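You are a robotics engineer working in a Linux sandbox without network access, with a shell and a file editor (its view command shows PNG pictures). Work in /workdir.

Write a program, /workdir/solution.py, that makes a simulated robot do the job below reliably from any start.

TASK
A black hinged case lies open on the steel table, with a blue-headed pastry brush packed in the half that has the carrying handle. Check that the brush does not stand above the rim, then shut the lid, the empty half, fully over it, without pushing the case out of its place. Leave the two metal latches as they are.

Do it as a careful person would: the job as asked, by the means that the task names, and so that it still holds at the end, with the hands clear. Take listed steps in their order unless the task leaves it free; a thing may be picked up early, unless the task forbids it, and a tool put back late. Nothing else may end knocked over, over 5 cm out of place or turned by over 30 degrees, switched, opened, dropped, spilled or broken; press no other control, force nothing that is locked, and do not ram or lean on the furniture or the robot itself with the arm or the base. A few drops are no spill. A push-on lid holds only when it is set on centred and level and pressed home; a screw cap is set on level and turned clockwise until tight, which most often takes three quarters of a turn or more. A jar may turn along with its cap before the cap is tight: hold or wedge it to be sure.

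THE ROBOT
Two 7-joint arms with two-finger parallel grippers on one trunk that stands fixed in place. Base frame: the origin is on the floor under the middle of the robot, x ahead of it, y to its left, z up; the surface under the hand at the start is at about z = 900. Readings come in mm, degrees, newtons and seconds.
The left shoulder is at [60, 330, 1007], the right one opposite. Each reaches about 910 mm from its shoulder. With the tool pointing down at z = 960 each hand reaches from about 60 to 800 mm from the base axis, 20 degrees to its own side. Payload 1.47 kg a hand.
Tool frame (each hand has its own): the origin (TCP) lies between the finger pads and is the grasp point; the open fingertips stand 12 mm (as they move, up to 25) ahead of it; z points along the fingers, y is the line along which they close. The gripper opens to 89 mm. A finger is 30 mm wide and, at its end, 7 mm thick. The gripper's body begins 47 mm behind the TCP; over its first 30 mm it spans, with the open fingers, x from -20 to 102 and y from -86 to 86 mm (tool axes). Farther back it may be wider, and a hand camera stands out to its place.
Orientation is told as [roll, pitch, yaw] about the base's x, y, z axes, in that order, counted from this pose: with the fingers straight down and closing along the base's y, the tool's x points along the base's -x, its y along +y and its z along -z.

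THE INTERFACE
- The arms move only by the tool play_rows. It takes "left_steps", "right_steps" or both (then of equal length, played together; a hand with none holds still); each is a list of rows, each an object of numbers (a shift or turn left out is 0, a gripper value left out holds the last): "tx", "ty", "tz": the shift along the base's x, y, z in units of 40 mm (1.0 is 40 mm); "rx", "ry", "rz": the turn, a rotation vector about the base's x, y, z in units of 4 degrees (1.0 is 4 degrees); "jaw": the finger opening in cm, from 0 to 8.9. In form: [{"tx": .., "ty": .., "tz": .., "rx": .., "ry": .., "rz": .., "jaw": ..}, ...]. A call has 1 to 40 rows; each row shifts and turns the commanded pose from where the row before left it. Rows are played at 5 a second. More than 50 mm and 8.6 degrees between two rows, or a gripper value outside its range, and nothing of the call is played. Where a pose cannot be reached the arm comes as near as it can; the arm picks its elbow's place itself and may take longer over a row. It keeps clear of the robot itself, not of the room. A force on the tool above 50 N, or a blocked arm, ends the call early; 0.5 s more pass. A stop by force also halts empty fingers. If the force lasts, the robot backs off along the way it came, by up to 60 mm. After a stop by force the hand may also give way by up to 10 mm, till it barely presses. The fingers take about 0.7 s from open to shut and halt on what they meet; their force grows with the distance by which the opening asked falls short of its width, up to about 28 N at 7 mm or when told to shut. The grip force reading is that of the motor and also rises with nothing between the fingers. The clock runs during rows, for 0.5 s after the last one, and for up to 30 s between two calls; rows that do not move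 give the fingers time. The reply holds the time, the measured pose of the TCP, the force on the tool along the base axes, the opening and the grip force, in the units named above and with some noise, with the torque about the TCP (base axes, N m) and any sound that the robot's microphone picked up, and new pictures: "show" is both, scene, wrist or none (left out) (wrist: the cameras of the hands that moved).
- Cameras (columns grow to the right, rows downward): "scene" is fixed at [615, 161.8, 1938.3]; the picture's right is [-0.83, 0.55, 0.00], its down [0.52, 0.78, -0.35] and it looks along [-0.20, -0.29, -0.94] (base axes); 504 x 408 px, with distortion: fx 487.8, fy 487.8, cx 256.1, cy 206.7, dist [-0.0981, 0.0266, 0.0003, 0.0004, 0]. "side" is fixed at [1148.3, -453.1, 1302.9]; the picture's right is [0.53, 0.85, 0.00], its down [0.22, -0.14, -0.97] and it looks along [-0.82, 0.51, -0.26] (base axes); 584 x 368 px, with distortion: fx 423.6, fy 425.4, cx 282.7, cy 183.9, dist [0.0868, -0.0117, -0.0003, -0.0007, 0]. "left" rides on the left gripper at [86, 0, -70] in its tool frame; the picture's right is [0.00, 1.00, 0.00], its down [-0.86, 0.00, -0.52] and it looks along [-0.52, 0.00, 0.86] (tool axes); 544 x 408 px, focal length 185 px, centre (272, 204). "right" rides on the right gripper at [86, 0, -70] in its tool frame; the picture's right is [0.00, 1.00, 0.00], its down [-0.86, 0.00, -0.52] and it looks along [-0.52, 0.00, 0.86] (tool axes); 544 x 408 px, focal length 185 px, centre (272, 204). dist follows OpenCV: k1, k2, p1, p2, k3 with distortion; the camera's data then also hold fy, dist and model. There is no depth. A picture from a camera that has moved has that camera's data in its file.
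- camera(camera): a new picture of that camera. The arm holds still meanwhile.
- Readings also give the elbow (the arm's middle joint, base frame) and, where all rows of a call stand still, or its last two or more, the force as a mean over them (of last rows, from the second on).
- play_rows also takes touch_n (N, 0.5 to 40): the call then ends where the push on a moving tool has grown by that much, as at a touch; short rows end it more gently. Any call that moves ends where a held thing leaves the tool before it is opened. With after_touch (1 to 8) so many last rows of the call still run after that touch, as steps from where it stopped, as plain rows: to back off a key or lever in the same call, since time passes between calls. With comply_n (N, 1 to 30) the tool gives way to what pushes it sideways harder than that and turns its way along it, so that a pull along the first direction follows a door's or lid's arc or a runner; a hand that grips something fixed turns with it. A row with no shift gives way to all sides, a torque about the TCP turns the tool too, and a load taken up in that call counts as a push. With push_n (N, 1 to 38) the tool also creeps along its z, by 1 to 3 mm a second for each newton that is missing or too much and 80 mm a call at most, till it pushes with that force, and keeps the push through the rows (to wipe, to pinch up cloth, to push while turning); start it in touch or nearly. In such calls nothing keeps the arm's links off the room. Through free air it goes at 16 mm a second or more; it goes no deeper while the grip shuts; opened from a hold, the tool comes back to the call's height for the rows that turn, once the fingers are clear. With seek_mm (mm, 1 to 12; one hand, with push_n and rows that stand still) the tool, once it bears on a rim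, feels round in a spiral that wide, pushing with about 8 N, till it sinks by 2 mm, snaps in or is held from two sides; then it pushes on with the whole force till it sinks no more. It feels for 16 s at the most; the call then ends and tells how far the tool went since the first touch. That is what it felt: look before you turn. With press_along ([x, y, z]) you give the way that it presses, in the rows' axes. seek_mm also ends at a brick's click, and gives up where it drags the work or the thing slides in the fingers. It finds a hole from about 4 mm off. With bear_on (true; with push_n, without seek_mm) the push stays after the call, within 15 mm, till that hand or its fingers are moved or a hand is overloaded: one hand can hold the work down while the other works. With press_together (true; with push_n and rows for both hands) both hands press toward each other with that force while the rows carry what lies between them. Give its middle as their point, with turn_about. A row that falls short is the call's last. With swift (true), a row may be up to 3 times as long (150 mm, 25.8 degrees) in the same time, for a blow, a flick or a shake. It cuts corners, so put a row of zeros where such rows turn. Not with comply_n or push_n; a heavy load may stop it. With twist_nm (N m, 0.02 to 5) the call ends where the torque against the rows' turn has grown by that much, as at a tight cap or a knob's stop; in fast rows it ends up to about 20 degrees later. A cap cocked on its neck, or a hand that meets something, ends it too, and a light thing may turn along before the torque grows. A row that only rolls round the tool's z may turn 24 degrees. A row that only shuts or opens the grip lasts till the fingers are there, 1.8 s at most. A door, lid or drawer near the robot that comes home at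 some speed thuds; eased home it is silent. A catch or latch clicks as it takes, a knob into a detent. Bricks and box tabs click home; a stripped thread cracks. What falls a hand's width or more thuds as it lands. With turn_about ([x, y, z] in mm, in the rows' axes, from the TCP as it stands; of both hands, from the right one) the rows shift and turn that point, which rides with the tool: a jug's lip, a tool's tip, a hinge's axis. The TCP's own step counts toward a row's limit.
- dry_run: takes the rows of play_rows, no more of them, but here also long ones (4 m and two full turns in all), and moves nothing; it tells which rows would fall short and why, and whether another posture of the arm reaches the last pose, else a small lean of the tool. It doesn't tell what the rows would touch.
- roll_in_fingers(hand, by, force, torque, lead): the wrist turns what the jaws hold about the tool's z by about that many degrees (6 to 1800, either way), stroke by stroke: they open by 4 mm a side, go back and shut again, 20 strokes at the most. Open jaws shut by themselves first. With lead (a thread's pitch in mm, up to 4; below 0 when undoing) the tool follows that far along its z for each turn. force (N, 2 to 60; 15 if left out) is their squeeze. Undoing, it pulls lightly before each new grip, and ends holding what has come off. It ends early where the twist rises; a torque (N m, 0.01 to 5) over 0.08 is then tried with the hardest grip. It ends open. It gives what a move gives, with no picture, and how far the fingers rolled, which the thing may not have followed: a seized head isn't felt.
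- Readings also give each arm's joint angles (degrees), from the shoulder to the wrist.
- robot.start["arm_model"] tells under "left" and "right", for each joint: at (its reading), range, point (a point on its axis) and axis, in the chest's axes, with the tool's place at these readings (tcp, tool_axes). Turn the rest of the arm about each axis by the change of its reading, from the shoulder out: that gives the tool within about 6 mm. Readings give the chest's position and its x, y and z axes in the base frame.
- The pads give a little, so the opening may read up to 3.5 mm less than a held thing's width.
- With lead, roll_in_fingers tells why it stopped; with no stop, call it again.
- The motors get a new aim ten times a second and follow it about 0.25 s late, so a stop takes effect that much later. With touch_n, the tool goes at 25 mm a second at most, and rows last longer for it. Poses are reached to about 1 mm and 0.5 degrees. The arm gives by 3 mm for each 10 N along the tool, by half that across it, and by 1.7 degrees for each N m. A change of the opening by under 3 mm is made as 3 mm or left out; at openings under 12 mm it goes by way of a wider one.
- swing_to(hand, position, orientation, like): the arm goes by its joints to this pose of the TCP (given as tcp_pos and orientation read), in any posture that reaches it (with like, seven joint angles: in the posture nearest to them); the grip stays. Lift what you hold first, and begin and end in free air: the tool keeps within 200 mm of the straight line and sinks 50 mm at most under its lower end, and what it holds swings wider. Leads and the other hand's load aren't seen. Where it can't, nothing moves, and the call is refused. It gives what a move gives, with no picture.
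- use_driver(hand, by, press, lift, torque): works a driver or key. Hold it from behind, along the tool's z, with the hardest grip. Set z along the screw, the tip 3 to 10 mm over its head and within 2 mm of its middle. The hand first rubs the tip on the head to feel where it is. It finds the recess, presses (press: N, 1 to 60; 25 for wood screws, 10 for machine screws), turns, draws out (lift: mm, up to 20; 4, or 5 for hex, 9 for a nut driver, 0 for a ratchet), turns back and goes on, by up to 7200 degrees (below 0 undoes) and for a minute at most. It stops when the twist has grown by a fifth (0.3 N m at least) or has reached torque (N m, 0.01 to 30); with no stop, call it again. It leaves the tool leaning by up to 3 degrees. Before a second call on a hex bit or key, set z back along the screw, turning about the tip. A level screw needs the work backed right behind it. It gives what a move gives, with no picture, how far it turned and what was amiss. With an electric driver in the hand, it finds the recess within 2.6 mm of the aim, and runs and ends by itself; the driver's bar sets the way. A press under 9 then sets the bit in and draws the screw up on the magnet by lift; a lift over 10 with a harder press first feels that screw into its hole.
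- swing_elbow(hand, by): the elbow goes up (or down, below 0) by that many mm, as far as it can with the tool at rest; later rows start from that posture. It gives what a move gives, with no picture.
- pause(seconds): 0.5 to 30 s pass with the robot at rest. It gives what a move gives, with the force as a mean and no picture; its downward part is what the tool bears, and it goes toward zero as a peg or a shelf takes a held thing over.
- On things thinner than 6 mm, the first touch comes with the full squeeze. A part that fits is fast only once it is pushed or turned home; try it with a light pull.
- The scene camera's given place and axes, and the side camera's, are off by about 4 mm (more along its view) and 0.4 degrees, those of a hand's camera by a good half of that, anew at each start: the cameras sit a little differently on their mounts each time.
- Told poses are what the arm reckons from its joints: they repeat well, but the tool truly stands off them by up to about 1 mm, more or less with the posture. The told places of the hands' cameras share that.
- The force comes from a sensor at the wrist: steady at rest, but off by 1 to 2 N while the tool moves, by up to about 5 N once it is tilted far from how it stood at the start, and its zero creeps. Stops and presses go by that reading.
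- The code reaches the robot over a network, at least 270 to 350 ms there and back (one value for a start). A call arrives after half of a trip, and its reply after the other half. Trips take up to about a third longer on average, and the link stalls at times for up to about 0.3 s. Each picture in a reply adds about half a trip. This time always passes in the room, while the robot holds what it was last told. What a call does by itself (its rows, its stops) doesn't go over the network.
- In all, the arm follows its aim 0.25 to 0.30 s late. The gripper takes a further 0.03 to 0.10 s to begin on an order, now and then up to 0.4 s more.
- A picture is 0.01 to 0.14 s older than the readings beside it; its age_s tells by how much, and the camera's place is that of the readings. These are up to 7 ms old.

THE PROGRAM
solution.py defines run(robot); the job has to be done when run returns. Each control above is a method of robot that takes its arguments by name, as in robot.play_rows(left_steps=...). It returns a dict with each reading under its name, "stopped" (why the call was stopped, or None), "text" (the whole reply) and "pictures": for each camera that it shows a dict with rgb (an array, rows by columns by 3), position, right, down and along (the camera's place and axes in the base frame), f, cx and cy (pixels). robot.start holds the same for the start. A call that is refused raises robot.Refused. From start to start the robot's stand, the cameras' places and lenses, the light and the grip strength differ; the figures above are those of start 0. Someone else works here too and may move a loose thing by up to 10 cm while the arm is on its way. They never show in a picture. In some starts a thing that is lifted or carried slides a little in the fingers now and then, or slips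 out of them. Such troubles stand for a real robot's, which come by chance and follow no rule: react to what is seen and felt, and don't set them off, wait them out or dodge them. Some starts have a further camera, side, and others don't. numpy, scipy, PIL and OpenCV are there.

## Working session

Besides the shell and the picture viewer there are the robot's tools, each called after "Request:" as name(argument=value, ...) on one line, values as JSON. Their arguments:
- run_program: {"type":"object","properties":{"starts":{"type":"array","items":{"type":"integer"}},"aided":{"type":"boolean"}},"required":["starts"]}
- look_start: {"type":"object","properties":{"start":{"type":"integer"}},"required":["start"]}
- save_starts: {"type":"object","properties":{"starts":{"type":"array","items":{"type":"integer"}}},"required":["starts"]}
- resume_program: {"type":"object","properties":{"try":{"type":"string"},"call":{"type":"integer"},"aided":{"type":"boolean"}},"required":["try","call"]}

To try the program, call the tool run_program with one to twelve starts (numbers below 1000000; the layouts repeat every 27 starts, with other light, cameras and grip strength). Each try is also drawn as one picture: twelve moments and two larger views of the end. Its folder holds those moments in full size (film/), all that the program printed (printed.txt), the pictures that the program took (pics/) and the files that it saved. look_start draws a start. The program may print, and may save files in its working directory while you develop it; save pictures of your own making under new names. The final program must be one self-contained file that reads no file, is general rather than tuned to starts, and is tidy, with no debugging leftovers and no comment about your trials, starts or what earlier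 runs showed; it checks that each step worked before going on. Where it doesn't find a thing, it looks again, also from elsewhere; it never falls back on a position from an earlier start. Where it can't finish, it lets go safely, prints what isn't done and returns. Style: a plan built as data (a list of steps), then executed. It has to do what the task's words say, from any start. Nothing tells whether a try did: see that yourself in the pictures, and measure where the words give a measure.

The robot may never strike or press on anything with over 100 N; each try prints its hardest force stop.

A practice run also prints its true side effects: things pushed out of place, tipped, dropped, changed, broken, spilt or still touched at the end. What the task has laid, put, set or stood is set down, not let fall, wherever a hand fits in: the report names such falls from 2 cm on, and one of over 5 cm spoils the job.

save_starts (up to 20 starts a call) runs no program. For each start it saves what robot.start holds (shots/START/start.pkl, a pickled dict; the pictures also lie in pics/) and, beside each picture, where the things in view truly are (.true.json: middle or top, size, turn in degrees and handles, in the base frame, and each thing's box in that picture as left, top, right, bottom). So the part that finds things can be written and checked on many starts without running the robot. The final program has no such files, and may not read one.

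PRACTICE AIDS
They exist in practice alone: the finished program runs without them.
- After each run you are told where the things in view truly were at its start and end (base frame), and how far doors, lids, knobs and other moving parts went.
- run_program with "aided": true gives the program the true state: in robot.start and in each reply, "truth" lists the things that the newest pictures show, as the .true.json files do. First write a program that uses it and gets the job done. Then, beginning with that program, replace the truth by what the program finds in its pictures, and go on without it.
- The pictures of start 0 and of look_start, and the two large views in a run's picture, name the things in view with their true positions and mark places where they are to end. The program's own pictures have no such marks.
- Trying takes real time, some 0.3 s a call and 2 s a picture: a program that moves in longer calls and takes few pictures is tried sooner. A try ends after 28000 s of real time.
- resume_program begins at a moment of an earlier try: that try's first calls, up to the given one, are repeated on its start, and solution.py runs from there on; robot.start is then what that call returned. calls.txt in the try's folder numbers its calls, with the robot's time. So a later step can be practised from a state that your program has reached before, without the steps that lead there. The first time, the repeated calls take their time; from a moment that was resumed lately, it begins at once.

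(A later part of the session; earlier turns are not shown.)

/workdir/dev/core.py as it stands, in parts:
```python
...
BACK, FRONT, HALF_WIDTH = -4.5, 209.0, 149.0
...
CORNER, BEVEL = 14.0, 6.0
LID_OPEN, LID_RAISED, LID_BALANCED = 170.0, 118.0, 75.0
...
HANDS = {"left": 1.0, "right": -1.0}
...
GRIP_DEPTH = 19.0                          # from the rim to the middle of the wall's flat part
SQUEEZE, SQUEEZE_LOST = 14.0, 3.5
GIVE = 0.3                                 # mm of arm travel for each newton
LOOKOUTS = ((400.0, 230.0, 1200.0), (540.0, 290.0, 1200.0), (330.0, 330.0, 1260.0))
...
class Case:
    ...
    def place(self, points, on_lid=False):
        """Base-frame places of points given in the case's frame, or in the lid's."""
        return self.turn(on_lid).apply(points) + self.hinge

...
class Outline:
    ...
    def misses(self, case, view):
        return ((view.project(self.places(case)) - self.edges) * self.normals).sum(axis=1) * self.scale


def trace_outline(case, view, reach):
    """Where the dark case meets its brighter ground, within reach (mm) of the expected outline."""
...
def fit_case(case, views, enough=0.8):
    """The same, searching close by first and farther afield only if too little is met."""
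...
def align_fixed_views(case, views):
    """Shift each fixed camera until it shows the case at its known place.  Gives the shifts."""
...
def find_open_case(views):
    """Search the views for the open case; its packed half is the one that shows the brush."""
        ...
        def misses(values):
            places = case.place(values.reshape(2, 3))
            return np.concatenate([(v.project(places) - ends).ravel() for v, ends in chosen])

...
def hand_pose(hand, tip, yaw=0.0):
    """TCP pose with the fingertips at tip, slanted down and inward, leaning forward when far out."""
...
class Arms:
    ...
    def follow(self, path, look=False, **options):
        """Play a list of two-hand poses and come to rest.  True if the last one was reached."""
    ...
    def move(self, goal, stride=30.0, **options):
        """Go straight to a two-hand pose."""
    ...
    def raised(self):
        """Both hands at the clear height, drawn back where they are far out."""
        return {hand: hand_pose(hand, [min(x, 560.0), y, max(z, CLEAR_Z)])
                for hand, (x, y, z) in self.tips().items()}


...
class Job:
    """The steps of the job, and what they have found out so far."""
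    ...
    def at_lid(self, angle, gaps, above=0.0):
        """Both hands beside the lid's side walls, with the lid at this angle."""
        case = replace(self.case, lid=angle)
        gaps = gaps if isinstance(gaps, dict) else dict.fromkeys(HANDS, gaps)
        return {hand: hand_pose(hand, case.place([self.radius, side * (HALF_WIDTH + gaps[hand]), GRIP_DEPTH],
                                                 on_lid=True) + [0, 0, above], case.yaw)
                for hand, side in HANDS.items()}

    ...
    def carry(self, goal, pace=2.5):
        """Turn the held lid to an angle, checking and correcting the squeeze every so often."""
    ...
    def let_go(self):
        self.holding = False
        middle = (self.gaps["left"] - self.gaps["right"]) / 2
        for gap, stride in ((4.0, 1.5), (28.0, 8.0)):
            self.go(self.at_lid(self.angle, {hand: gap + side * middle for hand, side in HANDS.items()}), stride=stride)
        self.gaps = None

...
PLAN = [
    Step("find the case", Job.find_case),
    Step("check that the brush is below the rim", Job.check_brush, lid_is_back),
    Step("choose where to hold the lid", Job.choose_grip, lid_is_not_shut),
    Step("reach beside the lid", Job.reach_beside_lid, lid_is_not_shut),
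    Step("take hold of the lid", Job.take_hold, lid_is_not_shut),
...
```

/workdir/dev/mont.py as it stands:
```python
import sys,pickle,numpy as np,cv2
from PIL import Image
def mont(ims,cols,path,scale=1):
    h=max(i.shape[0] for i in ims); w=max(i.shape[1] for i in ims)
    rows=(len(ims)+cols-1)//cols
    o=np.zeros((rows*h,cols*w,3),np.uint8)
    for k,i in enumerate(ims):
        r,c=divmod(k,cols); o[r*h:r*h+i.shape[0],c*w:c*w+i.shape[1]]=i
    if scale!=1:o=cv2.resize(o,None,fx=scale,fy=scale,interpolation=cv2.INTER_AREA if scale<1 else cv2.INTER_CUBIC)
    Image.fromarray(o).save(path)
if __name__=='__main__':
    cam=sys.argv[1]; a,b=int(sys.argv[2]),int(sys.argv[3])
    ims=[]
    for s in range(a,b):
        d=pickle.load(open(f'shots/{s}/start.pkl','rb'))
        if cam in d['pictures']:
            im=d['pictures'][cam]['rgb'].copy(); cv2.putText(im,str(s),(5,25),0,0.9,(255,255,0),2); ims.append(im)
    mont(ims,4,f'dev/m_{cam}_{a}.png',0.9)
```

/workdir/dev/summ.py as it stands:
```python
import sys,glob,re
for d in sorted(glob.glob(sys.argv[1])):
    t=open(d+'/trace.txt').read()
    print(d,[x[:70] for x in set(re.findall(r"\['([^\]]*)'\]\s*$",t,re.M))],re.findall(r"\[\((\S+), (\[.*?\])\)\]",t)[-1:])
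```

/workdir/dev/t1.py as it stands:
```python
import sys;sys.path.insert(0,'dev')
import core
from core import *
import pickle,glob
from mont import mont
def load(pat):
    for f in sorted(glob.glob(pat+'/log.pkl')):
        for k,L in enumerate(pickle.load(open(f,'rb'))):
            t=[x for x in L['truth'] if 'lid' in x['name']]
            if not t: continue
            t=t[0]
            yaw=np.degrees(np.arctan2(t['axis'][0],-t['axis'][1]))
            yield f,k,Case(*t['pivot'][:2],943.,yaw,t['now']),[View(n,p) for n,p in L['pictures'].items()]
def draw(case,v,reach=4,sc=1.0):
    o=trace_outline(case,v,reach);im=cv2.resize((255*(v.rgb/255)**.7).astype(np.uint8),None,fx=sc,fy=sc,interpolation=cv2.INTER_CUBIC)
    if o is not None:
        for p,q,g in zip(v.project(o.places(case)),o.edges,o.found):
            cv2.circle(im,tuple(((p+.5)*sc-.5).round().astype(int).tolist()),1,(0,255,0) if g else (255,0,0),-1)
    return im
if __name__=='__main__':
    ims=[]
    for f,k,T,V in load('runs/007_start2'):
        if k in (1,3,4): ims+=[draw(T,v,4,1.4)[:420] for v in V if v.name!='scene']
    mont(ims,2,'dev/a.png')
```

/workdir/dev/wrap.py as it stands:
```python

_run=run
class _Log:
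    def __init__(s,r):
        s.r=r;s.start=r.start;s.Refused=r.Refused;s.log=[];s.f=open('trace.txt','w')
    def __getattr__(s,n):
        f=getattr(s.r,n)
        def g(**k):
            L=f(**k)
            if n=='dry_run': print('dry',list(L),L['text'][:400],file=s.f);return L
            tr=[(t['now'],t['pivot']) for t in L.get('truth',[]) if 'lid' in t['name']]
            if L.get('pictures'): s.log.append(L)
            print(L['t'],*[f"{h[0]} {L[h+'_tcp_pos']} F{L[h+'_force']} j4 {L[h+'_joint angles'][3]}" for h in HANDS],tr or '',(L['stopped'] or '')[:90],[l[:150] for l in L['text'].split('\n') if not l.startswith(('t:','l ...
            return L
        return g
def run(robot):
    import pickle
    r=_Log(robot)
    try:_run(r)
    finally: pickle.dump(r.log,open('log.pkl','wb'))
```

```bash
cd /workdir; cut -c1-200 runs/010_start24/trace.txt | sed -n 1,36p; echo; cut -c1-200 runs/010_start20/trace.txt | sed -n 5,34p; python dev/summ.py 'runs/010*' | head -30
```

```text
4.6 l [401.1, 258.3, 1205.5] F[-0.1, 0.5, -0.8] j4 109.7 r [400.3, -257.8, 1205.4] F[0.4, -0.1, 0.8] j4 111.0 [(170.0, [565.0, -20.0, 943.0])]  
16.2 l [595.5, 185.7, 1158.2] F[-0.4, 0.3, -0.9] j4 96.3 r [596.0, -220.7, 1158.1] F[0.4, 0.0, 0.5] j4 94.8 [(170.0, [565.0, -20.0, 943.0])]  
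dry ['stopped', 'text', 'every row is in reach', 'truth', 'pictures'] every row is in reach
21.7 l [394.1, 191.3, 1028.3] F[-0.1, 0.5, -0.8] j4 141.0 r [394.2, -223.6, 1028.4] F[0.5, 0.1, 0.7] j4 140.9 [(170.0, [565.0, -20.0, 943.0])]  
28.7 l [393.7, 185.3, 958.2] F[-0.3, 0.4, -0.7] j4 147.8 r [394.0, -218.7, 958.0] F[0.1, -0.1, 0.7] j4 147.6 [(170.0, [565.0, -20.0, 943.0])]  
31.6 l [393.5, 172.1, 958.3] F[-0.2, 0.4, -0.9] j4 147.9 r [394.1, -206.1, 958.1] F[0.4, -0.1, 0.6] j4 148.1 [(170.0, [565.0, -20.0, 943.0])]  
33.9 l [393.5, 164.9, 958.4] F[-0.2, 0.3, -0.8] j4 148.0 r [394.5, -199.0, 958.3] F[0.7, 0.3, 0.8] j4 148.2 [(170.0, [565.0, -20.0, 943.0])]  
35.5 l [393.0, 164.1, 958.5] F[-0.2, 0.4, -0.7] j4 148.0 r [394.4, -198.2, 958.3] F[1.7, -1.5, 0.3] j4 148.3 [(170.0, [565.0, -20.0, 943.0])]  
37.1 l [393.5, 162.6, 958.5] F[-0.1, 0.4, -0.9] j4 148.0 r [394.3, -196.4, 958.3] F[-0.4, -1.5, 1.1] j4 148.3 [(170.0, [565.0, -19.0, 943.0])]  
38.8 l [393.7, 160.6, 958.5] F[-0.2, 0.5, -0.8] j4 147.9 r [394.1, -195.5, 958.7] F[-1.0, -3.0, 0.7] j4 148.3 [(170.0, [565.0, -18.0, 943.0])]  
40.4 l [393.6, 160.1, 958.7] F[-1.4, 3.5, -0.6] j4 147.9 r [394.1, -195.5, 958.7] F[-1.0, -3.1, 0.5] j4 148.2 [(170.0, [565.0, -18.0, 943.0])]  
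42.5 l [393.7, 160.1, 958.8] F[-0.4, 8.0, -1.4] j4 148.0 r [394.2, -195.2, 958.7] F[-2.5, -8.4, 0.5] j4 148.2 [(170.0, [565.0, -18.0, 943.0])]  
44.3 l [394.1, 160.1, 958.8] F[-1.6, 11.1, -1.2] j4 147.9 r [394.6, -195.1, 958.8] F[-1.5, -11.4, 0.1] j4 148.3 [(170.0, [565.0, -18.0, 943.0])]  
47.2 l [405.6, 160.2, 1010.2] F[-0.8, 11.7, -1.3] j4 142.0 r [406.4, -195.2, 1009.7] F[-1.7, -12.9, -0.8] j4 142.0 [(152.2, [566.0, -18.0, 942.0])]  
50.0 l [432.8, 160.0, 1056.9] F[0.1, 11.0, -1.4] j4 133.4 r [433.1, -195.5, 1056.4] F[-1.1, -12.5, -1.5] j4 133.4 [(134.0, [566.0, -18.0, 942.0])]  
52.9 l [471.8, 159.9, 1092.6] F[-0.3, 10.9, -2.2] j4 124.4 r [471.8, -195.4, 1091.8] F[0.7, -11.0, -2.2] j4 124.0 [(116.2, [566.0, -18.0, 942.0])]  
54.5 l [471.8, 159.9, 1092.6] F[0.0, 11.0, -2.1] j4 124.4 r [471.8, -195.4, 1091.8] F[0.9, -11.0, -2.2] j4 124.0 [(116.2, [566.0, -18.0, 942.0])]  
59.1 l [531.1, 159.8, 1118.0] F[1.0, 10.7, -3.2] j4 112.8 r [530.8, -195.5, 1117.1] F[-1.4, -11.5, -2.6] j4 112.5 [(94.4, [566.0, -17.0, 942.0])]  
62.4 l [594.8, 160.3, 1119.6] F[-1.6, 11.0, -4.0] j4 102.8 r [594.7, -194.9, 1119.4] F[0.0, -10.1, -3.2] j4 101.7 [(74.1, [569.0, -16.0, 942.0])]  
65.6 l [655.5, 159.9, 1099.7] F[-0.6, 10.2, -2.4] j4 94.6 r [655.4, -195.6, 1099.8] F[-1.0, -10.9, -1.7] j4 93.3 [(53.9, [572.0, -16.0, 942.0])]  
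68.9 l [704.9, 159.9, 1058.5] F[-0.4, 9.8, -2.0] j4 89.4 r [704.5, -195.8, 1058.1] F[-0.5, -10.8, -0.6] j4 87.9 [(32.8, [572.0, -16.0, 942.0])]  
72.2 l [735.8, 160.1, 1001.8] F[-1.9, 10.7, -1.6] j4 86.9 r [736.0, -195.8, 1001.1] F[0.1, -10.6, -0.7] j4 85.5 [(11.5, [573.0, -16.0, 942.0])]  
75.2 l [742.0, 159.7, 977.8] F[-1.0, 11.4, -1.6] j4 87.3 r [742.0, -195.9, 977.4] F[-0.1, -11.5, -0.5] j4 85.9 [(3.5, [573.0, -16.0, 942.0])]  
77.4 l [742.1, 159.9, 975.8] F[-0.9, 11.4, -1.5] j4 87.3 r [742.3, -195.7, 975.3] F[-0.2, -11.8, -0.3] j4 85.9 [(2.8, [573.0, -16.0, 942.0])]  
79.5 l [742.8, 159.9, 973.9] F[-2.8, 12.9, -1.5] j4 87.2 r [742.7, -195.7, 973.3] F[0.5, -12.9, -0.4] j4 86.1 [(2.1, [573.0, -16.0, 942.0])]  
81.3 l [742.8, 160.0, 971.1] F[-1.5, 13.3, -1.2] j4 87.4 r [742.9, -195.7, 970.6] F[-0.5, -13.9, -0.9] j4 86.0 [(1.3, [573.0, -16.0, 942.0])]  
83.2 l [743.3, 160.0, 969.2] F[-1.7, 13.2, -1.1] j4 87.4 r [743.2, -195.7, 968.7] F[-0.1, -13.8, -0.9] j4 86.1 [(0.7, [573.0, -16.0, 942.0])]  
85.1 l [743.7, 159.9, 967.0] F[-1.7, 13.1, -1.2] j4 87.4 r [743.5, -195.8, 966.6] F[-0.7, -14.0, -0.3] j4 86.1 [(-0.0, [573.0, -16.0, 942.0])]  
86.9 l [743.8, 159.9, 966.9] F[-2.8, 13.3, 0.5] j4 87.4 r [743.6, -195.8, 966.5] F[-1.8, -14.1, 1.9] j4 86.1 [(-0.0, [573.0, -16.0, 942.0])]  
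88.8 l [743.8, 160.0, 966.8] F[-4.2, 13.5, 3.5] j4 87.5 r [743.7, -195.8, 966.4] F[-2.1, -14.2, 3.9] j4 86.1 [(-0.0, [573.0, -16.0, 942.0])]  
93.0 l [741.3, 164.4, 963.4] F[-0.6, 0.4, -0.6] j4 87.5 r [742.2, -200.0, 963.3] F[0.3, -0.1, 0.5] j4 85.8 [(-0.0, [573.0, -16.0, 942.0])]  
95.3 l [741.8, 188.1, 963.5] F[-0.8, 0.3, -0.7] j4 87.3 r [742.7, -223.8, 963.1] F[0.6, -0.1, 0.6] j4 85.2 [(-0.0, [573.0, -16.0, 942.0])]  
97.8 l [677.2, 197.5, 1077.3] F[-0.7, 0.3, -0.8] j4 92.5 r [678.5, -230.9, 1077.5] F[0.5, -0.4, 0.6] j4 90.0 [(-0.0, [573.0, -16.0, 942.0])]  
101.4 l [677.3, 197.4, 1077.3] F[-0.5, 0.3, -0.6] j4 92.5 r [760.7, -138.8, 1045.1] F[0.7, -0.2, 0.7] j4 76.0 [(-0.0, [573.0, -16.0, 942.0])]  
105.8 l [677.2, 197.5, 1077.3] F[-0.5, 0.3, -0.7] j4 92.5 r [760.8, -138.8, 1011.2] F[0.8, 0.2, 2.6] j4 79.2 [(-0.0, [573.0, -16.0, 942.0])] stopped in row 18 (right hand): the force on the tool chang
107.4 l [677.2, 197.4, 1077.3] F[-0.6, 0.5, -0.7] j4 92.5 r [760.9, -138.8, 1011.2] F[0.7, 0.2, 3.0] j4 78.9 [(-0.0, [573.0, -16.0, 942.0])] stopped in row 4 (right hand): the force on the tool change

26.4 l [390.6, 183.1, 958.9] F[0.1, -0.6, 0.0] j4 148.2 r [393.5, -221.0, 958.7] F[0.0, -0.6, -0.1] j4 147.9 [(170.0, [565.0, -20.0, 943.0])]  
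29.4 l [390.2, 169.5, 958.7] F[0.1, -0.3, 0.0] j4 148.8 r [393.2, -208.0, 958.4] F[-0.1, -0.5, -0.2] j4 148.4 [(170.0, [565.0, -20.0, 943.0])]  
31.7 l [390.7, 162.8, 958.6] F[0.1, -0.1, 0.2] j4 148.7 r [393.2, -201.5, 958.3] F[-0.1, -0.7, -0.3] j4 148.6 [(170.0, [565.0, -20.0, 943.0])]  
33.4 l [389.9, 161.7, 958.8] F[0.1, -0.3, 0.1] j4 148.8 r [393.7, -199.4, 958.6] F[0.1, -0.5, 0.0] j4 148.5 [(170.0, [565.0, -20.0, 943.0])]  
35.0 l [390.5, 159.8, 958.7] F[0.3, -0.2, 0.0] j4 148.7 r [393.2, -198.4, 958.5] F[0.3, -0.8, -0.2] j4 148.6 [(170.0, [565.0, -20.0, 943.0])]  
36.7 l [390.0, 158.4, 958.7] F[0.3, 0.0, 0.2] j4 148.8 r [393.6, -197.7, 958.4] F[0.7, -3.0, -1.1] j4 148.6 [(170.0, [565.0, -20.0, 943.0])]  
38.4 l [390.2, 157.9, 958.7] F[-1.0, 2.7, 0.3] j4 148.7 r [393.5, -197.7, 958.4] F[0.7, -2.8, -0.8] j4 148.7 [(170.0, [565.0, -20.0, 943.0])]  
40.4 l [390.1, 157.8, 958.8] F[-1.9, 8.2, 0.2] j4 148.8 r [393.5, -197.5, 958.5] F[-1.3, -9.2, -1.0] j4 148.6 [(170.0, [565.0, -20.0, 943.0])]  
42.3 l [390.5, 157.9, 958.8] F[-1.4, 10.7, -0.4] j4 148.8 r [393.7, -197.4, 958.5] F[-1.2, -11.4, -1.0] j4 148.6 [(170.0, [565.0, -20.0, 943.0])]  
45.3 l [402.6, 157.9, 1011.3] F[-0.6, 12.6, -1.2] j4 142.6 r [405.4, -197.3, 1010.1] F[-2.2, -13.2, -1.8] j4 142.3 [(152.2, [566.0, -20.0, 942.0])]  
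48.2 l [429.1, 158.0, 1058.0] F[0.7, 9.9, -1.1] j4 134.2 r [431.7, -197.2, 1056.6] F[-1.7, -12.0, -2.3] j4 133.8 [(134.3, [566.0, -20.0, 942.0])]  
51.0 l [468.3, 158.2, 1094.3] F[0.9, 9.9, -0.8] j4 124.8 r [470.5, -197.0, 1092.5] F[-1.4, -12.8, -2.6] j4 124.1 [(116.5, [566.0, -19.0, 942.0])]  
52.7 l [468.4, 158.2, 1094.4] F[0.8, 10.0, -0.8] j4 124.8 r [470.5, -197.0, 1092.5] F[-1.0, -12.8, -2.8] j4 124.1 [(116.5, [566.0, -19.0, 942.0])]  
57.7 l [527.7, 158.0, 1119.4] F[1.0, 9.8, -1.0] j4 113.4 r [529.6, -196.8, 1117.8] F[-1.0, -12.5, -4.1] j4 112.3 [(94.9, [566.0, -19.0, 942.0])]  
60.9 l [591.4, 158.7, 1121.3] F[-1.5, 10.0, -2.5] j4 103.2 r [593.5, -196.3, 1120.3] F[-0.4, -11.1, -4.3] j4 101.2 [(74.1, [567.0, -18.0, 942.0])]  
64.2 l [652.3, 158.7, 1101.1] F[-0.9, 10.1, -1.1] j4 95.3 r [654.3, -196.2, 1100.3] F[-0.5, -10.9, -1.9] j4 92.9 [(53.7, [570.0, -18.0, 942.0])]  
67.5 l [701.7, 158.9, 1059.7] F[0.2, 10.6, -0.8] j4 89.8 r [703.8, -195.9, 1058.8] F[-1.6, -11.6, -2.0] j4 87.2 [(32.6, [571.0, -18.0, 942.0])]  
70.7 l [732.8, 158.9, 1002.9] F[-0.1, 10.3, -0.4] j4 87.7 r [735.0, -196.0, 1001.9] F[-1.0, -12.1, -1.8] j4 85.1 [(11.4, [571.0, -18.0, 942.0])]  
73.8 l [738.8, 159.1, 978.8] F[-0.2, 10.7, -0.2] j4 87.6 r [740.6, -195.9, 978.1] F[-1.2, -12.6, -2.1] j4 85.2 [(3.4, [571.0, -18.0, 942.0])]  
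75.9 l [739.4, 159.0, 976.9] F[-0.7, 11.8, -0.5] j4 87.6 r [741.4, -195.7, 975.7] F[0.2, -13.0, -1.8] j4 85.5 [(2.7, [571.0, -18.0, 942.0])]  
77.9 l [739.6, 159.0, 974.1] F[-0.9, 12.4, -0.1] j4 87.9 r [741.7, -195.6, 973.1] F[1.7, -13.9, -2.1] j4 86.0 [(1.8, [571.0, -18.0, 942.0])]  
79.8 l [739.9, 159.3, 972.2] F[-0.6, 12.3, -0.6] j4 87.9 r [741.8, -195.7, 971.2] F[-1.2, -14.6, -1.8] j4 85.8 [(1.1, [571.0, -18.0, 942.0])]  
81.7 l [740.2, 159.1, 970.3] F[-0.3, 12.4, -1.0] j4 87.9 r [742.2, -195.7, 969.2] F[-1.0, -14.7, -1.2] j4 85.8 [(0.5, [571.0, -18.0, 942.0])]  
83.5 l [740.5, 159.0, 968.7] F[-2.1, 13.4, 0.3] j4 87.9 r [742.2, -195.8, 967.6] F[-1.2, -14.8, -0.9] j4 85.8 [(-0.0, [571.0, -18.0, 942.0])]  
85.4 l [740.7, 159.0, 968.6] F[-2.7, 13.7, 1.9] j4 87.9 r [742.3, -195.8, 967.5] F[-2.2, -14.8, 1.7] j4 85.8 [(-0.0, [571.0, -18.0, 942.0])]  
87.2 l [740.9, 159.1, 968.6] F[-3.6, 14.2, 3.8] j4 87.9 r [742.5, -195.8, 967.4] F[-3.1, -14.6, 3.8] j4 85.9 [(-0.0, [571.0, -18.0, 942.0])]  
91.1 l [738.3, 162.2, 964.1] F[-0.3, -0.2, 0.1] j4 87.9 r [741.6, -199.7, 963.6] F[0.0, -0.6, -0.2] j4 85.5 [(-0.0, [571.0, -18.0, 942.0])]  
93.4 l [738.2, 186.3, 964.2] F[0.0, -0.6, -0.2] j4 88.0 r [741.8, -223.5, 963.6] F[-0.1, -0.5, -0.2] j4 84.9 [(-0.0, [571.0, -18.0, 942.0])]  
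95.8 l [673.0, 195.3, 1077.9] F[-0.1, -0.1, 0.0] j4 93.1 r [677.1, -230.6, 1077.3] F[0.0, -0.5, -0.2] j4 89.6 [(-0.0, [571.0, -18.0, 942.0])]  
99.6 l [673.1, 195.3, 1077.8] F[-0.2, 0.0, -0.4] j4 93.1 r [757.4, -138.4, 1045.3] F[-0.2, -0.8, -0.1] j4 75.9 [(-0.0, [571.0, -18.0, 942.0])]  
runs/010_start11 [] [('-0.0', '[568.0, 30.0, 942.0]')]
runs/010_start12 [] [('-0.0', '[567.0, -20.0, 942.0]')]
runs/010_start13 [] [('-0.0', '[566.0, 30.0, 942.0]')]
runs/010_start14 [] [('-0.0', '[569.0, -20.0, 942.0]')]
runs/010_start15 [] [('-0.0', '[567.0, 29.0, 942.0]')]
runs/010_start16 [] [('-0.0', '[569.0, -20.0, 942.0]')]
runs/010_start18 [] [('-0.0', '[570.0, -21.0, 942.0]')]
runs/010_start19 [] [('-0.0', '[566.0, 29.0, 942.0]')]
runs/010_start20 [] [('-0.0', '[571.0, -18.0, 942.0]')]
runs/010_start21 [] [('-0.0', '[567.0, 32.0, 942.0]')]
runs/010_start23 [] [('-0.0', '[570.0, 29.0, 942.0]')]
runs/010_start24 [] [('-0.0', '[573.0, -16.0, 942.0]')]
```

```bash
cd /workdir; cat > dev/t6.py <<'EOF'
import sys,glob,re;sys.path.insert(0,'dev')
from core import *
R=[]
for f in sorted(glob.glob(sys.argv[1]+'/trace.txt')):
    rows=[]
    for l in open(f):
        m=re.match(r'([\d.]+) l (\[.*?\]) F(\[.*?\]) j4 \S+ r (\[.*?\]) F(\[.*?\]) j4 \S+ \[\((\S+), (\[.*?\])\)\]',l)
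        if m: rows.append([eval(g) for g in m.groups()])
    if not rows: continue
    k=max(i for i,r in enumerate(rows) if r[5]>169.5 and abs(r[2][1])<1.5 and abs(r[4][1])<1.5 and r[1][2]<965)
    r=rows[k];y0=rows[0][6][1]
    c=Case(565,y0,943,0,170)
    nom=hand_pose('left',c.place([175,154,19],True))[0]
    ex=(r[1][0]+r[3][0])/2-nom[0];ez=(r[1][2]+r[3][2])/2-nom[2]
    z0=r[2][2]+r[4][2]
    at=lambda a:min(rows[k:],key=lambda q:abs(q[5]-a))
    sh=rows[-1][6][0]-565
    R.append((ex,sh));print(f[5:-10],'ex %.1f ez %.1f'%(ex,ez),'shift',sh,rows[-1][6][1]-y0,'along',[at(a)[6][0]-565 for a in (152,117,95,75,54,33,12)],'Fz',[round(at(a)[2][2]+at(a)[4][2]-z0,1) for a in (152,117,95,75,54,33,12)])
R=np.array(R);print(np.polyfit(*R.T,1),R.mean(0),R.std(0))
EOF
python dev/t6.py 'runs/0[01][7890]*'
```

```text
007_start0 ex -1.1 ez -1.9 shift 2.0 -1.0 along [1.0, 2.0, 3.0, 3.0, 3.0, 3.0, 2.0] Fz [-2.3, -1.1, 2.6, 3.9, 2.3, 1.2, -1.5]Traceback (most recent call last):
  File "/workdir/dev/t6.py", line 10, in <module>
    k=max(i for i,r in enumerate(rows) if r[5]>169.5 and abs(r[2][1])<1.5 and abs(r[4][1])<1.5 and r[1][2]<965)
ValueError: max() iterable argument is empty
```

```bash
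cd /workdir; sed -i 's/abs(r\[2\]\[1\])<1.5 and abs(r\[4\]\[1\])<1.5 and r\[1\]\[2\]<965/abs(r[2][1])<2.5 and abs(r[4][1])<2.5 and r[1][2]<972/' dev/t6.py; sed -i 's/    if not rows: continue/    if not rows or "007" in f: continue/' dev/t6.py; python dev/t6.py 'runs/0[01][7890]*'
```

```text
008_start17 ex -0.7 ez 0.9 shift 3.0 0.0 along [1.0, 1.0, 1.0, 2.0, 3.0, 3.0, 3.0] Fz [-0.9, -1.8, -2.5, -3.1, -1.8, -0.9, -0.6]
008_start22 ex -0.2 ez -3.9 shift 3.0 0.0 along [1.0, 1.0, 1.0, 1.0, 3.0, 3.0, 3.0] Fz [-1.8, -2.6, -2.5, -3.0, -2.6, -1.2, -0.7]
008_start25 ex -1.4 ez -3.8 shift 3.0 3.0 along [2.0, 2.0, 2.0, 2.0, 3.0, 3.0, 3.0] Fz [-2.2, -0.1, -1.2, -2.1, -1.9, -2.4, -2.6]
008_start5 ex -0.7 ez -0.9 shift 4.0 -1.0 along [1.0, 1.0, 1.0, 1.0, 3.0, 3.0, 3.0] Fz [-1.9, -2.1, -3.2, -3.0, -1.7, -1.5, -1.7]
008_start7 ex -3.3 ez -2.8 shift 3.0 1.0 along [2.0, 4.0, 4.0, 4.0, 4.0, 3.0, 3.0] Fz [-0.6, -0.9, 5.0, 4.8, 3.6, 2.0, -0.7]
008_start9 ex -4.2 ez -2.0 shift 2.0 3.0 along [2.0, 3.0, 3.0, 4.0, 4.0, 2.0, 2.0] Fz [-2.3, -2.2, 3.2, 3.2, 2.0, 0.3, -2.4]
009_start10 ex -3.1 ez -4.1 shift 2.0 0.0 along [1.0, 1.0, 1.0, 1.0, 2.0, 2.0, 2.0] Fz [-2.6, -1.8, -1.5, -2.3, -3.3, -2.2, -1.8]
009_start3 ex -3.6 ez -1.6 shift 2.0 0.0 along [1.0, 2.0, 2.0, 2.0, 2.0, 2.0, 2.0] Fz [-2.3, -0.9, -0.8, -1.5, -1.2, -0.4, -1.3]
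009_start8 ex -2.7 ez -0.7 shift 3.0 8.0 along [2.0, 3.0, 4.0, 5.0, 5.0, 5.0, 4.0] Fz [-1.9, -1.7, -1.5, 0.9, 1.0, 0.8, -1.5]
010_start11 ex -1.4 ez -1.4 shift 3.0 0.0 along [1.0, 2.0, 2.0, 2.0, 2.0, 2.0, 2.0] Fz [-3.3, -3.0, -1.5, -3.4, -2.6, -2.7, -2.4]
010_start12 ex -2.6 ez -1.3 shift 2.0 0.0 along [1.0, 1.0, 1.0, 1.0, 1.0, 2.0, 2.0] Fz [-2.5, -0.8, -0.8, -1.1, -0.8, -1.4, -0.5]
010_start13 ex -4.2 ez 0.7 shift 1.0 0.0 along [1.0, 2.0, 2.0, 2.0, 2.0, 2.0, 1.0] Fz [-1.9, 0.5, 0.9, 0.6, 0.3, -0.2, -1.5]
010_start14 ex -0.8 ez 0.2 shift 4.0 0.0 along [1.0, 1.0, 1.0, 2.0, 2.0, 3.0, 3.0] Fz [-2.0, -3.3, -2.9, -3.3, -2.7, -1.6, -1.8]
010_start15 ex -3.0 ez -0.5 shift 2.0 -1.0 along [1.0, 2.0, 2.0, 2.0, 2.0, 2.0, 2.0] Fz [-3.1, -1.4, 0.1, -0.4, -1.0, -1.1, -2.3]
010_start16 ex 0.4 ez -1.3 shift 4.0 0.0 along [1.0, 1.0, 1.0, 1.0, 2.0, 3.0, 3.0] Fz [-2.6, -2.5, -2.8, -3.3, -3.6, -2.8, -2.4]
010_start18 ex -0.2 ez -1.2 shift 5.0 -1.0 along [1.0, 1.0, 1.0, 1.0, 2.0, 3.0, 4.0] Fz [-2.1, -3.6, -3.4, -4.8, -3.5, -3.1, -2.8]Traceback (most recent call last):
  File "/workdir/dev/t6.py", line 10, in <module>
    k=max(i for i,r in enumerate(rows) if r[5]>169.5 and abs(r[2][1])<2.5 and abs(r[4][1])<2.5 and r[1][2]<972)
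ValueError: max() iterable argument is empty
```

```bash
cd /workdir; python - <<'EOF'
p='dev/core.py';s=open(p).read()
s=s.replace('''SQUEEZE, SQUEEZE_LOST = 14.0, 3.5
''','''TIGHTENING = 4.0                           # the arc draws in by this much, so that it never lifts the case
SQUEEZE, SQUEEZE_LOST = 14.0, 3.5
''')
s=s.replace('''        gaps = gaps if isinstance(gaps, dict) else dict.fromkeys(HANDS, gaps)
        return {hand: hand_pose(hand, case.place([self.radius, side * (HALF_WIDTH + gaps[hand]), GRIP_DEPTH],
''','''        radius = self.radius - TIGHTENING * (self.case.lid - angle) / LID_OPEN
        gaps = gaps if isinstance(gaps, dict) else dict.fromkeys(HANDS, gaps)
        return {hand: hand_pose(hand, case.place([radius, side * (HALF_WIDTH + gaps[hand]), GRIP_DEPTH],
''')
open(p,'w').write(s)
EOF
cat > dev/mkscen.py <<'EOF'
import pickle,sys
ids={}
for n in range(40):
    S=pickle.load(open(f'shots/{n}/start.pkl','rb'))
    ids[n]=[float(x) for x in S['left_tcp_pos']]+[float(x) for x in S['right_tcp_pos']]
open('solution.py','w').write(open('dev/core.py').read()+f'\n_IDS={ids}\n'+open('dev/scen.py').read()+open('dev/wrap.py').read())
EOF
cat > dev/scen.py <<'EOF'
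_plain=run
def _drag(robot,dx,dy,dyaw):
    job=Job(robot)
    for s in PLAN[:5]: s.act(job)
    c0=job.case
    path=[]
    for k in range(1,31):
        job.case=replace(c0,x=c0.x+dx*k/30,y=c0.y+dy*k/30,yaw=c0.yaw+dyaw*k/30)
        path.append(job.at_lid(job.angle,job.gaps))
    print('drag',job.arms.follow(path));job.let_go();job.arms.move(job.arms.raised())
    robot.start=job.arms.reply
    print('--- dragged by',dx,dy,dyaw)
def _once(name,fn):
    import dataclasses
    i=[s.act.__name__ for s in PLAN].index(name);old=PLAN[i];done=[]
    def act(job):
        if not done: done.append(1);print('--- trouble before',name);fn(job)
        old.act(job)
    PLAN[i]=dataclasses.replace(old,act=act)
def _wrong(dx,dy,dyaw):
    def f(job): job.case=replace(job.case,x=job.case.x-dx,y=job.case.y-dy,yaw=job.case.yaw-dyaw)
    return f
def _slip(at):
    def f(job):
        job.carry(at);job.gaps={h:g+22 for h,g in job.gaps.items()}
    return f
def run(robot):
    me=np.array([*robot.start['left_tcp_pos'],*robot.start['right_tcp_pos']])
    n=min(_IDS,key=lambda k:np.abs(me-_IDS[k]).sum());print('scenario',n)
    if n==26:_drag(robot,95,0,0)
    if n==27:_drag(robot,-70,0,0)
    if n==28:_drag(robot,30,90,20)
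    if n==29:_drag(robot,60,-80,-20)
    if n==30:_once('choose_grip',_wrong(60,70,0))
    if n==31:_once('choose_grip',_wrong(-15,12,4))
    if n==32:_once('take_hold',_wrong(0,-40,0))
    if n==33:_once('raise_lid',_slip(150))
    if n==34:_once('lower_lid',_slip(40))
    if n==35:_once('check_brush',_wrong(-80,50,10))
    _plain(robot)
EOF
python dev/mkscen.py; python -c "
import pickle
print([pickle.load(open(f'shots/{n}/start.pkl','rb'))['left_tcp_pos'] for n in range(26,36)])"
```

```text
[[297.1, 118.6, 1300.2], [301.8, 108.7, 1271.1], [307.4, 89.8, 1257.8], [346.4, 182.6, 1250.5], [373.0, 118.0, 1242.6], [370.8, 126.6, 1213.9], [297.1, 118.8, 1260.7], [314.5, 60.5, 1280.5], [372.4, 120.9, 1213.9], [359.8, 154.7, 1214.0]]
```

Request:
run_program(starts=[26,27,28,29,30,31,32,33,34,35], aided=true)

```text
start 26: the program ran to its end; ended at 182 s after 61 calls; force stops 0; side effects: black case was pushed out of place; picture: runs/011_start26/film.png
truly, at the start (base frame, mm): thermometer case lid middle [456.0, 30.0, 929.0], turned to 170.0 degrees (shut 0.0, open 170.0)
truly, at the end (base frame, mm): thermometer case lid middle [764.0, 31.0, 975.0], turned to -0.0 degrees (shut 0.0, open 170.0); pastry brush middle [685.0, 28.0, 909.0], turned 85.0 degrees; thermometer case middle [780.0, 31.0, 923.0], turned 2.0 degrees; front case latch middle [895.0, 132.0, 927.0], turned to 80.0 degrees (shut 0.0, open 80.0)
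truly, parts that move: thermometer case lid turns from 0 (shut) to 170 (open) degrees: 170 at the start, -0 to 170 on the way, -0 at the end; rear case latch turns from 0 (shut) to 80 (open) degrees: 80 at the start, 80 to 80 on the way, 80 at the end; front case latch turns from 0 (shut) to 80 (open) degrees: 80 at the start, 80 to 80 on the way, 80 at the end
scenario 26
The top of the brush is 19 mm below the rim.
drag True
--- dragged by 95 0 0
The top of the brush is 18 mm below the rim.
The top of the brush is 20 mm below the rim.
The lid is down, and the case lies 3 mm from where it was.
The lid's top is level to 0.1 degrees.
Done: the lid is shut over the brush and the hands are clear.

start 27: the program ran to its end; ended at 182 s after 60 calls; force stops 0; side effects: black case was pushed out of place; picture: runs/011_start27/film.png
truly, at the start (base frame, mm): thermometer case lid middle [457.0, -70.0, 929.0], turned to 170.0 degrees (shut 0.0, open 170.0)
truly, at the end (base frame, mm): thermometer case lid middle [604.0, -70.0, 975.0], turned to -0.0 degrees (shut 0.0, open 170.0); pastry brush middle [525.0, -72.0, 909.0], turned 84.0 degrees; thermometer case middle [620.0, -70.0, 923.0], turned 2.0 degrees; front case latch middle [736.0, 30.0, 927.0], turned to 80.0 degrees (shut 0.0, open 80.0); rear case latch middle [735.0, -170.0, 927.0], turned to 80.0 degrees (shut 0.0, open 80.0)
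truly, parts that move: thermometer case lid turns from 0 (shut) to 170 (open) degrees: 170 at the start, 0 to 170 on the way, -0 at the end; front case latch turns from 0 (shut) to 80 (open) degrees: 80 at the start, 80 to 80 on the way, 80 at the end; rear case latch turns from 0 (shut) to 80 (open) degrees: 80 at the start, 80 to 80 on the way, 80 at the end
scenario 27
The top of the brush is 20 mm below the rim.
drag True
--- dragged by -70 0 0
The top of the brush is 20 mm below the rim.
The top of the brush is 22 mm below the rim.
The lid is down, and the case lies 4 mm from where it was.
The lid's top is level to 0.2 degrees.
Done: the lid is shut over the brush and the hands are clear.

start 28: the program ran to its end; ended at 182 s after 63 calls; force stops 0; side effects: black case was pushed out of place; picture: runs/011_start28/film.png
truly, at the start (base frame, mm): thermometer case lid middle [456.0, -20.0, 929.0], turned to 170.0 degrees (shut 0.0, open 170.0)
truly, at the end (base frame, mm): thermometer case lid middle [700.0, 104.0, 975.0], turned to -0.0 degrees (shut 0.0, open 170.0); pastry brush middle [625.0, 76.0, 909.0], turned 103.0 degrees; thermometer case middle [715.0, 109.0, 923.0], turned 21.0 degrees; front case latch middle [791.0, 242.0, 927.0], turned to 80.0 degrees (shut 0.0, open 80.0); rear case latch middle [857.0, 53.0, 927.0], turned to 80.0 degrees (shut 0.0, open 80.0)
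truly, parts that move: thermometer case lid turns from 0 (shut) to 170 (open) degrees: 170 at the start, -0 to 170 on the way, -0 at the end; rear case latch turns from 0 (shut) to 80 (open) degrees: 80 at the start, 80 to 80 on the way, 80 at the end; front case latch turns from 0 (shut) to 80 (open) degrees: 80 at the start, 80 to 80 on the way, 80 at the end
scenario 28
The top of the brush is 20 mm below the rim.
drag True
--- dragged by 30 90 20
The top of the brush is 22 mm below the rim.
The top of the brush is 21 mm below the rim.
The lid is down, and the case lies 5 mm from where it was.
The lid's top is level to 0.2 degrees.
Done: the lid is shut over the brush and the hands are clear.

start 29: the program ran to its end; ended at 222 s after 67 calls; force stops 0; side effects: black case was pushed out of place; picture: runs/011_start29/film.png
truly, at the start (base frame, mm): thermometer case lid middle [456.0, 30.0, 929.0], turned to 170.0 degrees (shut 0.0, open 170.0); pastry brush middle [589.0, 28.0, 909.0], turned 84.0 degrees
truly, at the end (base frame, mm): thermometer case lid middle [729.0, -80.0, 975.0], turned to -0.0 degrees (shut 0.0, open 170.0); pastry brush middle [652.0, -58.0, 909.0], turned 66.0 degrees; rear case latch middle [823.0, -216.0, 927.0], turned to 80.0 degrees (shut 0.0, open 80.0); thermometer case middle [744.0, -85.0, 923.0], turned -50.0 degrees
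truly, parts that move: thermometer case lid turns from 0 (shut) to 170 (open) degrees: 170 at the start, -0 to 170 on the way, -0 at the end; rear case latch turns from 0 (shut) to 80 (open) degrees: 80 at the start, 80 to 80 on the way, 80 at the end; front case latch turns from 0 (shut) to 80 (open) degrees: 80 at the start, 80 to 80 on the way, 80 at the end
scenario 29
The top of the brush is 20 mm below the rim.
drag True
--- dragged by 60 -80 -20
The top of the brush is 21 mm below the rim.
The top of the brush is 20 mm below the rim.
Could not see that the lid is down: a move fell short: out of reach.
Could not see that the lid is down: a move fell short: out of reach.
Could not see that the lid is down: a move fell short: out of reach.
Could not see that the lid is down: a move fell short: out of reach.
Not done: see that the lid is down; feel that the lid is fully shut.

start 30: the program ran to its end; ended at 148 s after 46 calls; force stops 0; side effects: none; picture: runs/011_start30/film.png
truly, at the start (base frame, mm): thermometer case lid middle [457.0, -70.0, 929.0], turned to 170.0 degrees (shut 0.0, open 170.0); pastry brush middle [589.0, -72.0, 909.0], turned 84.0 degrees
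truly, at the end (base frame, mm): thermometer case lid middle [674.0, -70.0, 975.0], turned to -0.0 degrees (shut 0.0, open 170.0); pastry brush middle [594.0, -71.0, 909.0], turned 83.0 degrees; thermometer case middle [690.0, -70.0, 923.0], turned 1.0 degrees; rear case latch middle [804.0, -172.0, 927.0], turned to 80.0 degrees (shut 0.0, open 80.0); front case latch middle [807.0, 28.0, 927.0], turned to 80.0 degrees (shut 0.0, open 80.0)
truly, parts that move: thermometer case lid turns from 0 (shut) to 170 (open) degrees: 170 at the start, -0 to 170 on the way, -0 at the end; front case latch turns from 0 (shut) to 80 (open) degrees: 80 at the start, 80 to 80 on the way, 80 at the end; rear case latch turns from 0 (shut) to 80 (open) degrees: 80 at the start, 80 to 80 on the way, 80 at the end
scenario 30
The top of the brush is 20 mm below the rim.
--- trouble before choose_grip
Could not reach beside the lid: the case is no longer as it was.
The top of the brush is 20 mm below the rim.
The top of the brush is 21 mm below the rim.
The lid is down, and the case lies 8 mm from where it was.
The lid's top is level to 0.1 degrees.
Done: the lid is shut over the brush and the hands are clear.

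start 31: the program ran to its end; ended at 129 s after 45 calls; force stops 0; side effects: none; picture: runs/011_start31/film.png
truly, at the start (base frame, mm): thermometer case lid middle [456.0, -20.0, 929.0], turned to 170.0 degrees (shut 0.0, open 170.0); pastry brush middle [589.0, -22.0, 909.0], turned 84.0 degrees
truly, at the end (base frame, mm): thermometer case lid middle [671.0, -19.0, 975.0], turned to -0.0 degrees (shut 0.0, open 170.0); pastry brush middle [592.0, -21.0, 909.0], turned 84.0 degrees; thermometer case middle [687.0, -19.0, 923.0], turned 2.0 degrees; rear case latch middle [802.0, -120.0, 927.0], turned to 80.0 degrees (shut 0.0, open 80.0); front case latch middle [803.0, 80.0, 927.0], turned to 80.0 degrees (shut 0.0, open 80.0)
truly, parts that move: thermometer case lid turns from 0 (shut) to 170 (open) degrees: 170 at the start, -0 to 170 on the way, -0 at the end; rear case latch turns from 0 (shut) to 80 (open) degrees: 80 at the start, 80 to 80 on the way, 80 at the end; front case latch turns from 0 (shut) to 80 (open) degrees: 80 at the start, 80 to 80 on the way, 80 at the end
scenario 31
The top of the brush is 20 mm below the rim.
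--- trouble before choose_grip
The top of the brush is 21 mm below the rim.
The lid is down, and the case lies 3 mm from where it was.
The lid's top is level to 0.1 degrees.
Done: the lid is shut over the brush and the hands are clear.

start 32: the program ran to its end; ended at 202 s after 66 calls; force stops 0; side effects: none; picture: runs/011_start32/film.png
truly, at the start (base frame, mm): thermometer case lid middle [456.0, 30.0, 929.0], turned to 170.0 degrees (shut 0.0, open 170.0)
truly, at the end (base frame, mm): thermometer case lid middle [684.0, 56.0, 975.0], turned to -0.0 degrees (shut 0.0, open 170.0); pastry brush middle [604.0, 59.0, 909.0], turned 81.0 degrees; thermometer case middle [700.0, 55.0, 923.0], turned -1.0 degrees; front case latch middle [821.0, 148.0, 927.0], turned to 80.0 degrees (shut 0.0, open 80.0); rear case latch middle [809.0, -51.0, 927.0], turned to 80.0 degrees (shut 0.0, open 80.0)
truly, parts that move: thermometer case lid turns from 0 (shut) to 170 (open) degrees: 170 at the start, -0 to 170 on the way, -0 at the end; rear case latch turns from 0 (shut) to 80 (open) degrees: 80 at the start, 80 to 80 on the way, 80 at the end; front case latch turns from 0 (shut) to 80 (open) degrees: 80 at the start, 80 to 80 on the way, 80 at the end
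scenario 32
The top of the brush is 18 mm below the rim.
--- trouble before take_hold
Could not raise the lid and look at the brush again: the lid is sliding between the hands.
The top of the brush is 19 mm below the rim.
The top of the brush is 21 mm below the rim.
The lid is down, and the case lies 4 mm from where it was.
The lid's top is level to 0.1 degrees.
Done: the lid is shut over the brush and the hands are clear.

start 33: the program ran to its end; ended at 191 s after 59 calls; force stops 0; side effects: none; picture: runs/011_start33/film.png
truly, at the start (base frame, mm): thermometer case lid middle [457.0, -70.0, 929.0], turned to 170.0 degrees (shut 0.0, open 170.0)
truly, at the end (base frame, mm): thermometer case lid middle [671.0, -71.0, 975.0], turned to -0.0 degrees (shut 0.0, open 170.0); pastry brush middle [591.0, -72.0, 909.0], turned 84.0 degrees; thermometer case middle [687.0, -71.0, 923.0], turned 2.0 degrees; rear case latch middle [802.0, -171.0, 927.0], turned to 80.0 degrees (shut 0.0, open 80.0); front case latch middle [803.0, 29.0, 927.0], turned to 80.0 degrees (shut 0.0, open 80.0)
truly, parts that move: thermometer case lid turns from 0 (shut) to 170 (open) degrees: 170 at the start, 0 to 170 on the way, -0 at the end; rear case latch turns from 0 (shut) to 80 (open) degrees: 80 at the start, 80 to 80 on the way, 80 at the end; front case latch turns from 0 (shut) to 80 (open) degrees: 80 at the start, 80 to 80 on the way, 80 at the end
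scenario 33
The top of the brush is 20 mm below the rim.
--- trouble before raise_lid
Could not raise the lid and look at the brush again: the lid slipped from between the hands.
The top of the brush is 20 mm below the rim.
The top of the brush is 21 mm below the rim.
The lid is down, and the case lies 4 mm from where it was.
The lid's top is level to 0.1 degrees.
Done: the lid is shut over the brush and the hands are clear.

start 34: the program ran to its end; ended at 126 s after 38 calls; force stops 0; side effects: none; picture: runs/011_start34/film.png
truly, at the start (base frame, mm): thermometer case lid middle [456.0, -20.0, 929.0], turned to 170.0 degrees (shut 0.0, open 170.0); pastry brush middle [589.0, -22.0, 909.0], turned 84.0 degrees; thermometer case middle [685.0, -20.0, 923.0], turned 0.0 degrees
truly, at the end (base frame, mm): thermometer case lid middle [671.0, -22.0, 975.0], turned to -0.0 degrees (shut 0.0, open 170.0); pastry brush middle [592.0, -23.0, 909.0], turned 84.0 degrees; thermometer case middle [687.0, -22.0, 923.0], turned 2.0 degrees; rear case latch middle [803.0, -122.0, 927.0], turned to 80.0 degrees (shut 0.0, open 80.0); front case latch middle [803.0, 78.0, 927.0], turned to 80.0 degrees (shut 0.0, open 80.0)
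truly, parts that move: thermometer case lid turns from 0 (shut) to 170 (open) degrees: 170 at the start, -0 to 170 on the way, -0 at the end; rear case latch turns from 0 (shut) to 80 (open) degrees: 80 at the start, 80 to 80 on the way, 80 at the end; front case latch turns from 0 (shut) to 80 (open) degrees: 80 at the start, 80 to 80 on the way, 80 at the end
scenario 34
The top of the brush is 19 mm below the rim.
The top of the brush is 20 mm below the rim.
--- trouble before lower_lid
Could not lower the lid: the lid slipped from between the hands.
The lid is down, and the case lies 2 mm from where it was.
The lid's top is level to 0.1 degrees.
Done: the lid is shut over the brush and the hands are clear.

start 35: the program ran to its end; ended at 147 s after 48 calls; force stops 0; side effects: none; picture: runs/011_start35/film.png
truly, at the start (base frame, mm): thermometer case lid middle [456.0, 30.0, 929.0], turned to 170.0 degrees (shut 0.0, open 170.0); pastry brush middle [589.0, 28.0, 909.0], turned 84.0 degrees
truly, at the end (base frame, mm): thermometer case lid middle [672.0, 32.0, 975.0], turned to -0.0 degrees (shut 0.0, open 170.0); pastry brush middle [592.0, 29.0, 909.0], turned 85.0 degrees; thermometer case middle [688.0, 32.0, 923.0], turned 2.0 degrees; front case latch middle [802.0, 133.0, 927.0], turned to 80.0 degrees (shut 0.0, open 80.0); rear case latch middle [804.0, -67.0, 927.0], turned to 80.0 degrees (shut 0.0, open 80.0)
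truly, parts that move: thermometer case lid turns from 0 (shut) to 170 (open) degrees: 170 at the start, -0 to 170 on the way, -0 at the end; front case latch turns from 0 (shut) to 80 (open) degrees: 80 at the start, 80 to 80 on the way, 80 at the end; rear case latch turns from 0 (shut) to 80 (open) degrees: 80 at the start, 80 to 80 on the way, 80 at the end
scenario 35
--- trouble before check_brush
Could not check that the brush is below the rim: the case is no longer as it was.
The top of the brush is 20 mm below the rim.
The top of the brush is 21 mm below the rim.
The lid is down, and the case lies 3 mm from where it was.
The lid's top is level to 0.1 degrees.
Done: the lid is shut over the brush and the hands are clear.
```

```bash
cd /workdir; nproc; cat > dev/t7.py <<'EOF'
import os;os.environ['OMP_NUM_THREADS']=os.environ['OPENBLAS_NUM_THREADS']='1'
import sys;sys.path.insert(0,'dev')
from t1 import *
cv2.setNumThreads(1)
from multiprocessing import Pool
def groups(c,V):
    os_=[(v,o) for v in V if (o:=trace_outline(c,v,4)) is not None]
    met=np.concatenate([o.found&(np.abs(o.misses(c,v))<1.5+o.scale) for v,o in os_])
    P=np.concatenate([o.points for v,o in os_]);ends=np.abs(P[:,1])<HALF_WIDTH-CORNER
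    fx=np.concatenate([np.full(len(o.points),v.name not in HANDS) for v,o in os_])
    return met[ends].mean(),met[~ends].mean(),met[fx].mean(),met[fx&ends].mean()
def one(d):
    out=[]
    for f,k,T,V in load(d):
        if k==0: c,m=find_open_case(V);continue
        if T.lid<169: break
        if k>1:
            for v in V:
                if v.name in bias: v.bias=bias[v.name];v.doubt=.5
        for off in [(-35,0),(35,0),(-70,0),(70,0),(0,40),(40,40),(0,0)]:
            c2,m=fit_case(replace(c,x=c.x+off[0],y=c.y+off[1]),V)
            out.append((f,k,off,np.hypot(c2.x-T.x,c2.y-T.y),m,*groups(c2,V)))
        c=c2
        if k==1: bias=align_fixed_views(c,V)
    return out
if __name__=='__main__':
    with Pool() as p: R=sum(p.map(one,sorted(glob.glob(sys.argv[1]))),[])
    pickle.dump(R,open('dev/t7.pkl','wb'))
EOF
time python dev/t7.py 'runs/010*'
```

```text
2
real	4m14.514s
user	7m27.610s
sys	0m0.974s
```

```bash
cd /workdir; cat > dev/t8.py <<'EOF'
import pickle,numpy as np
np.set_printoptions(precision=2,suppress=True,linewidth=160)
R=pickle.load(open('dev/t7.pkl','rb'))
print('cols met ends sides fixed fixed&ends')
for k in sorted({r[1] for r in R}):
    good=np.array([r[4:] for r in R if r[1]==k and r[2]==(0,0)]);err=np.array([r[3] for r in R if r[1]==k and r[2]==(0,0)])
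    bad=np.array([r[4:] for r in R if r[1]==k and r[3]>12])
    print(k,'true n',len(good),'err max',err.max().round(1),'min',good.min(0),'mean',good.mean(0));print('   wrong n',len(bad),'max',bad.max(0),'p90',np.percentile(bad,90,axis=0),'pass0.6',(bad[:,0]>=.6).sum())
EOF
python dev/t8.py
```

```text
cols met ends sides fixed fixed&ends
1 true n 12 err max 5.2 min [0.8  0.85 0.77 0.68 0.72] mean [0.95 0.96 0.95 0.96 0.98]
   wrong n 41 max [0.82 0.88 0.93 0.95 0.83] p90 [0.72 0.37 0.87 0.79 0.48] pass0.6 13
2 true n 12 err max 4.8 min [0.69 0.74 0.66 0.66 0.78] mean [0.87 0.91 0.89 0.96 0.98]
   wrong n 39 max [0.68 0.95 0.95 0.8  0.95] p90 [0.62 0.7  0.79 0.77 0.68] pass0.6 5
3 true n 12 err max 4.8 min [0.73 0.87 0.67 0.66 0.78] mean [0.89 0.95 0.89 0.96 0.98]
   wrong n 44 max [0.73 1.   0.92 0.86 1.  ] p90 [0.64 0.71 0.84 0.78 0.7 ] pass0.6 7
```

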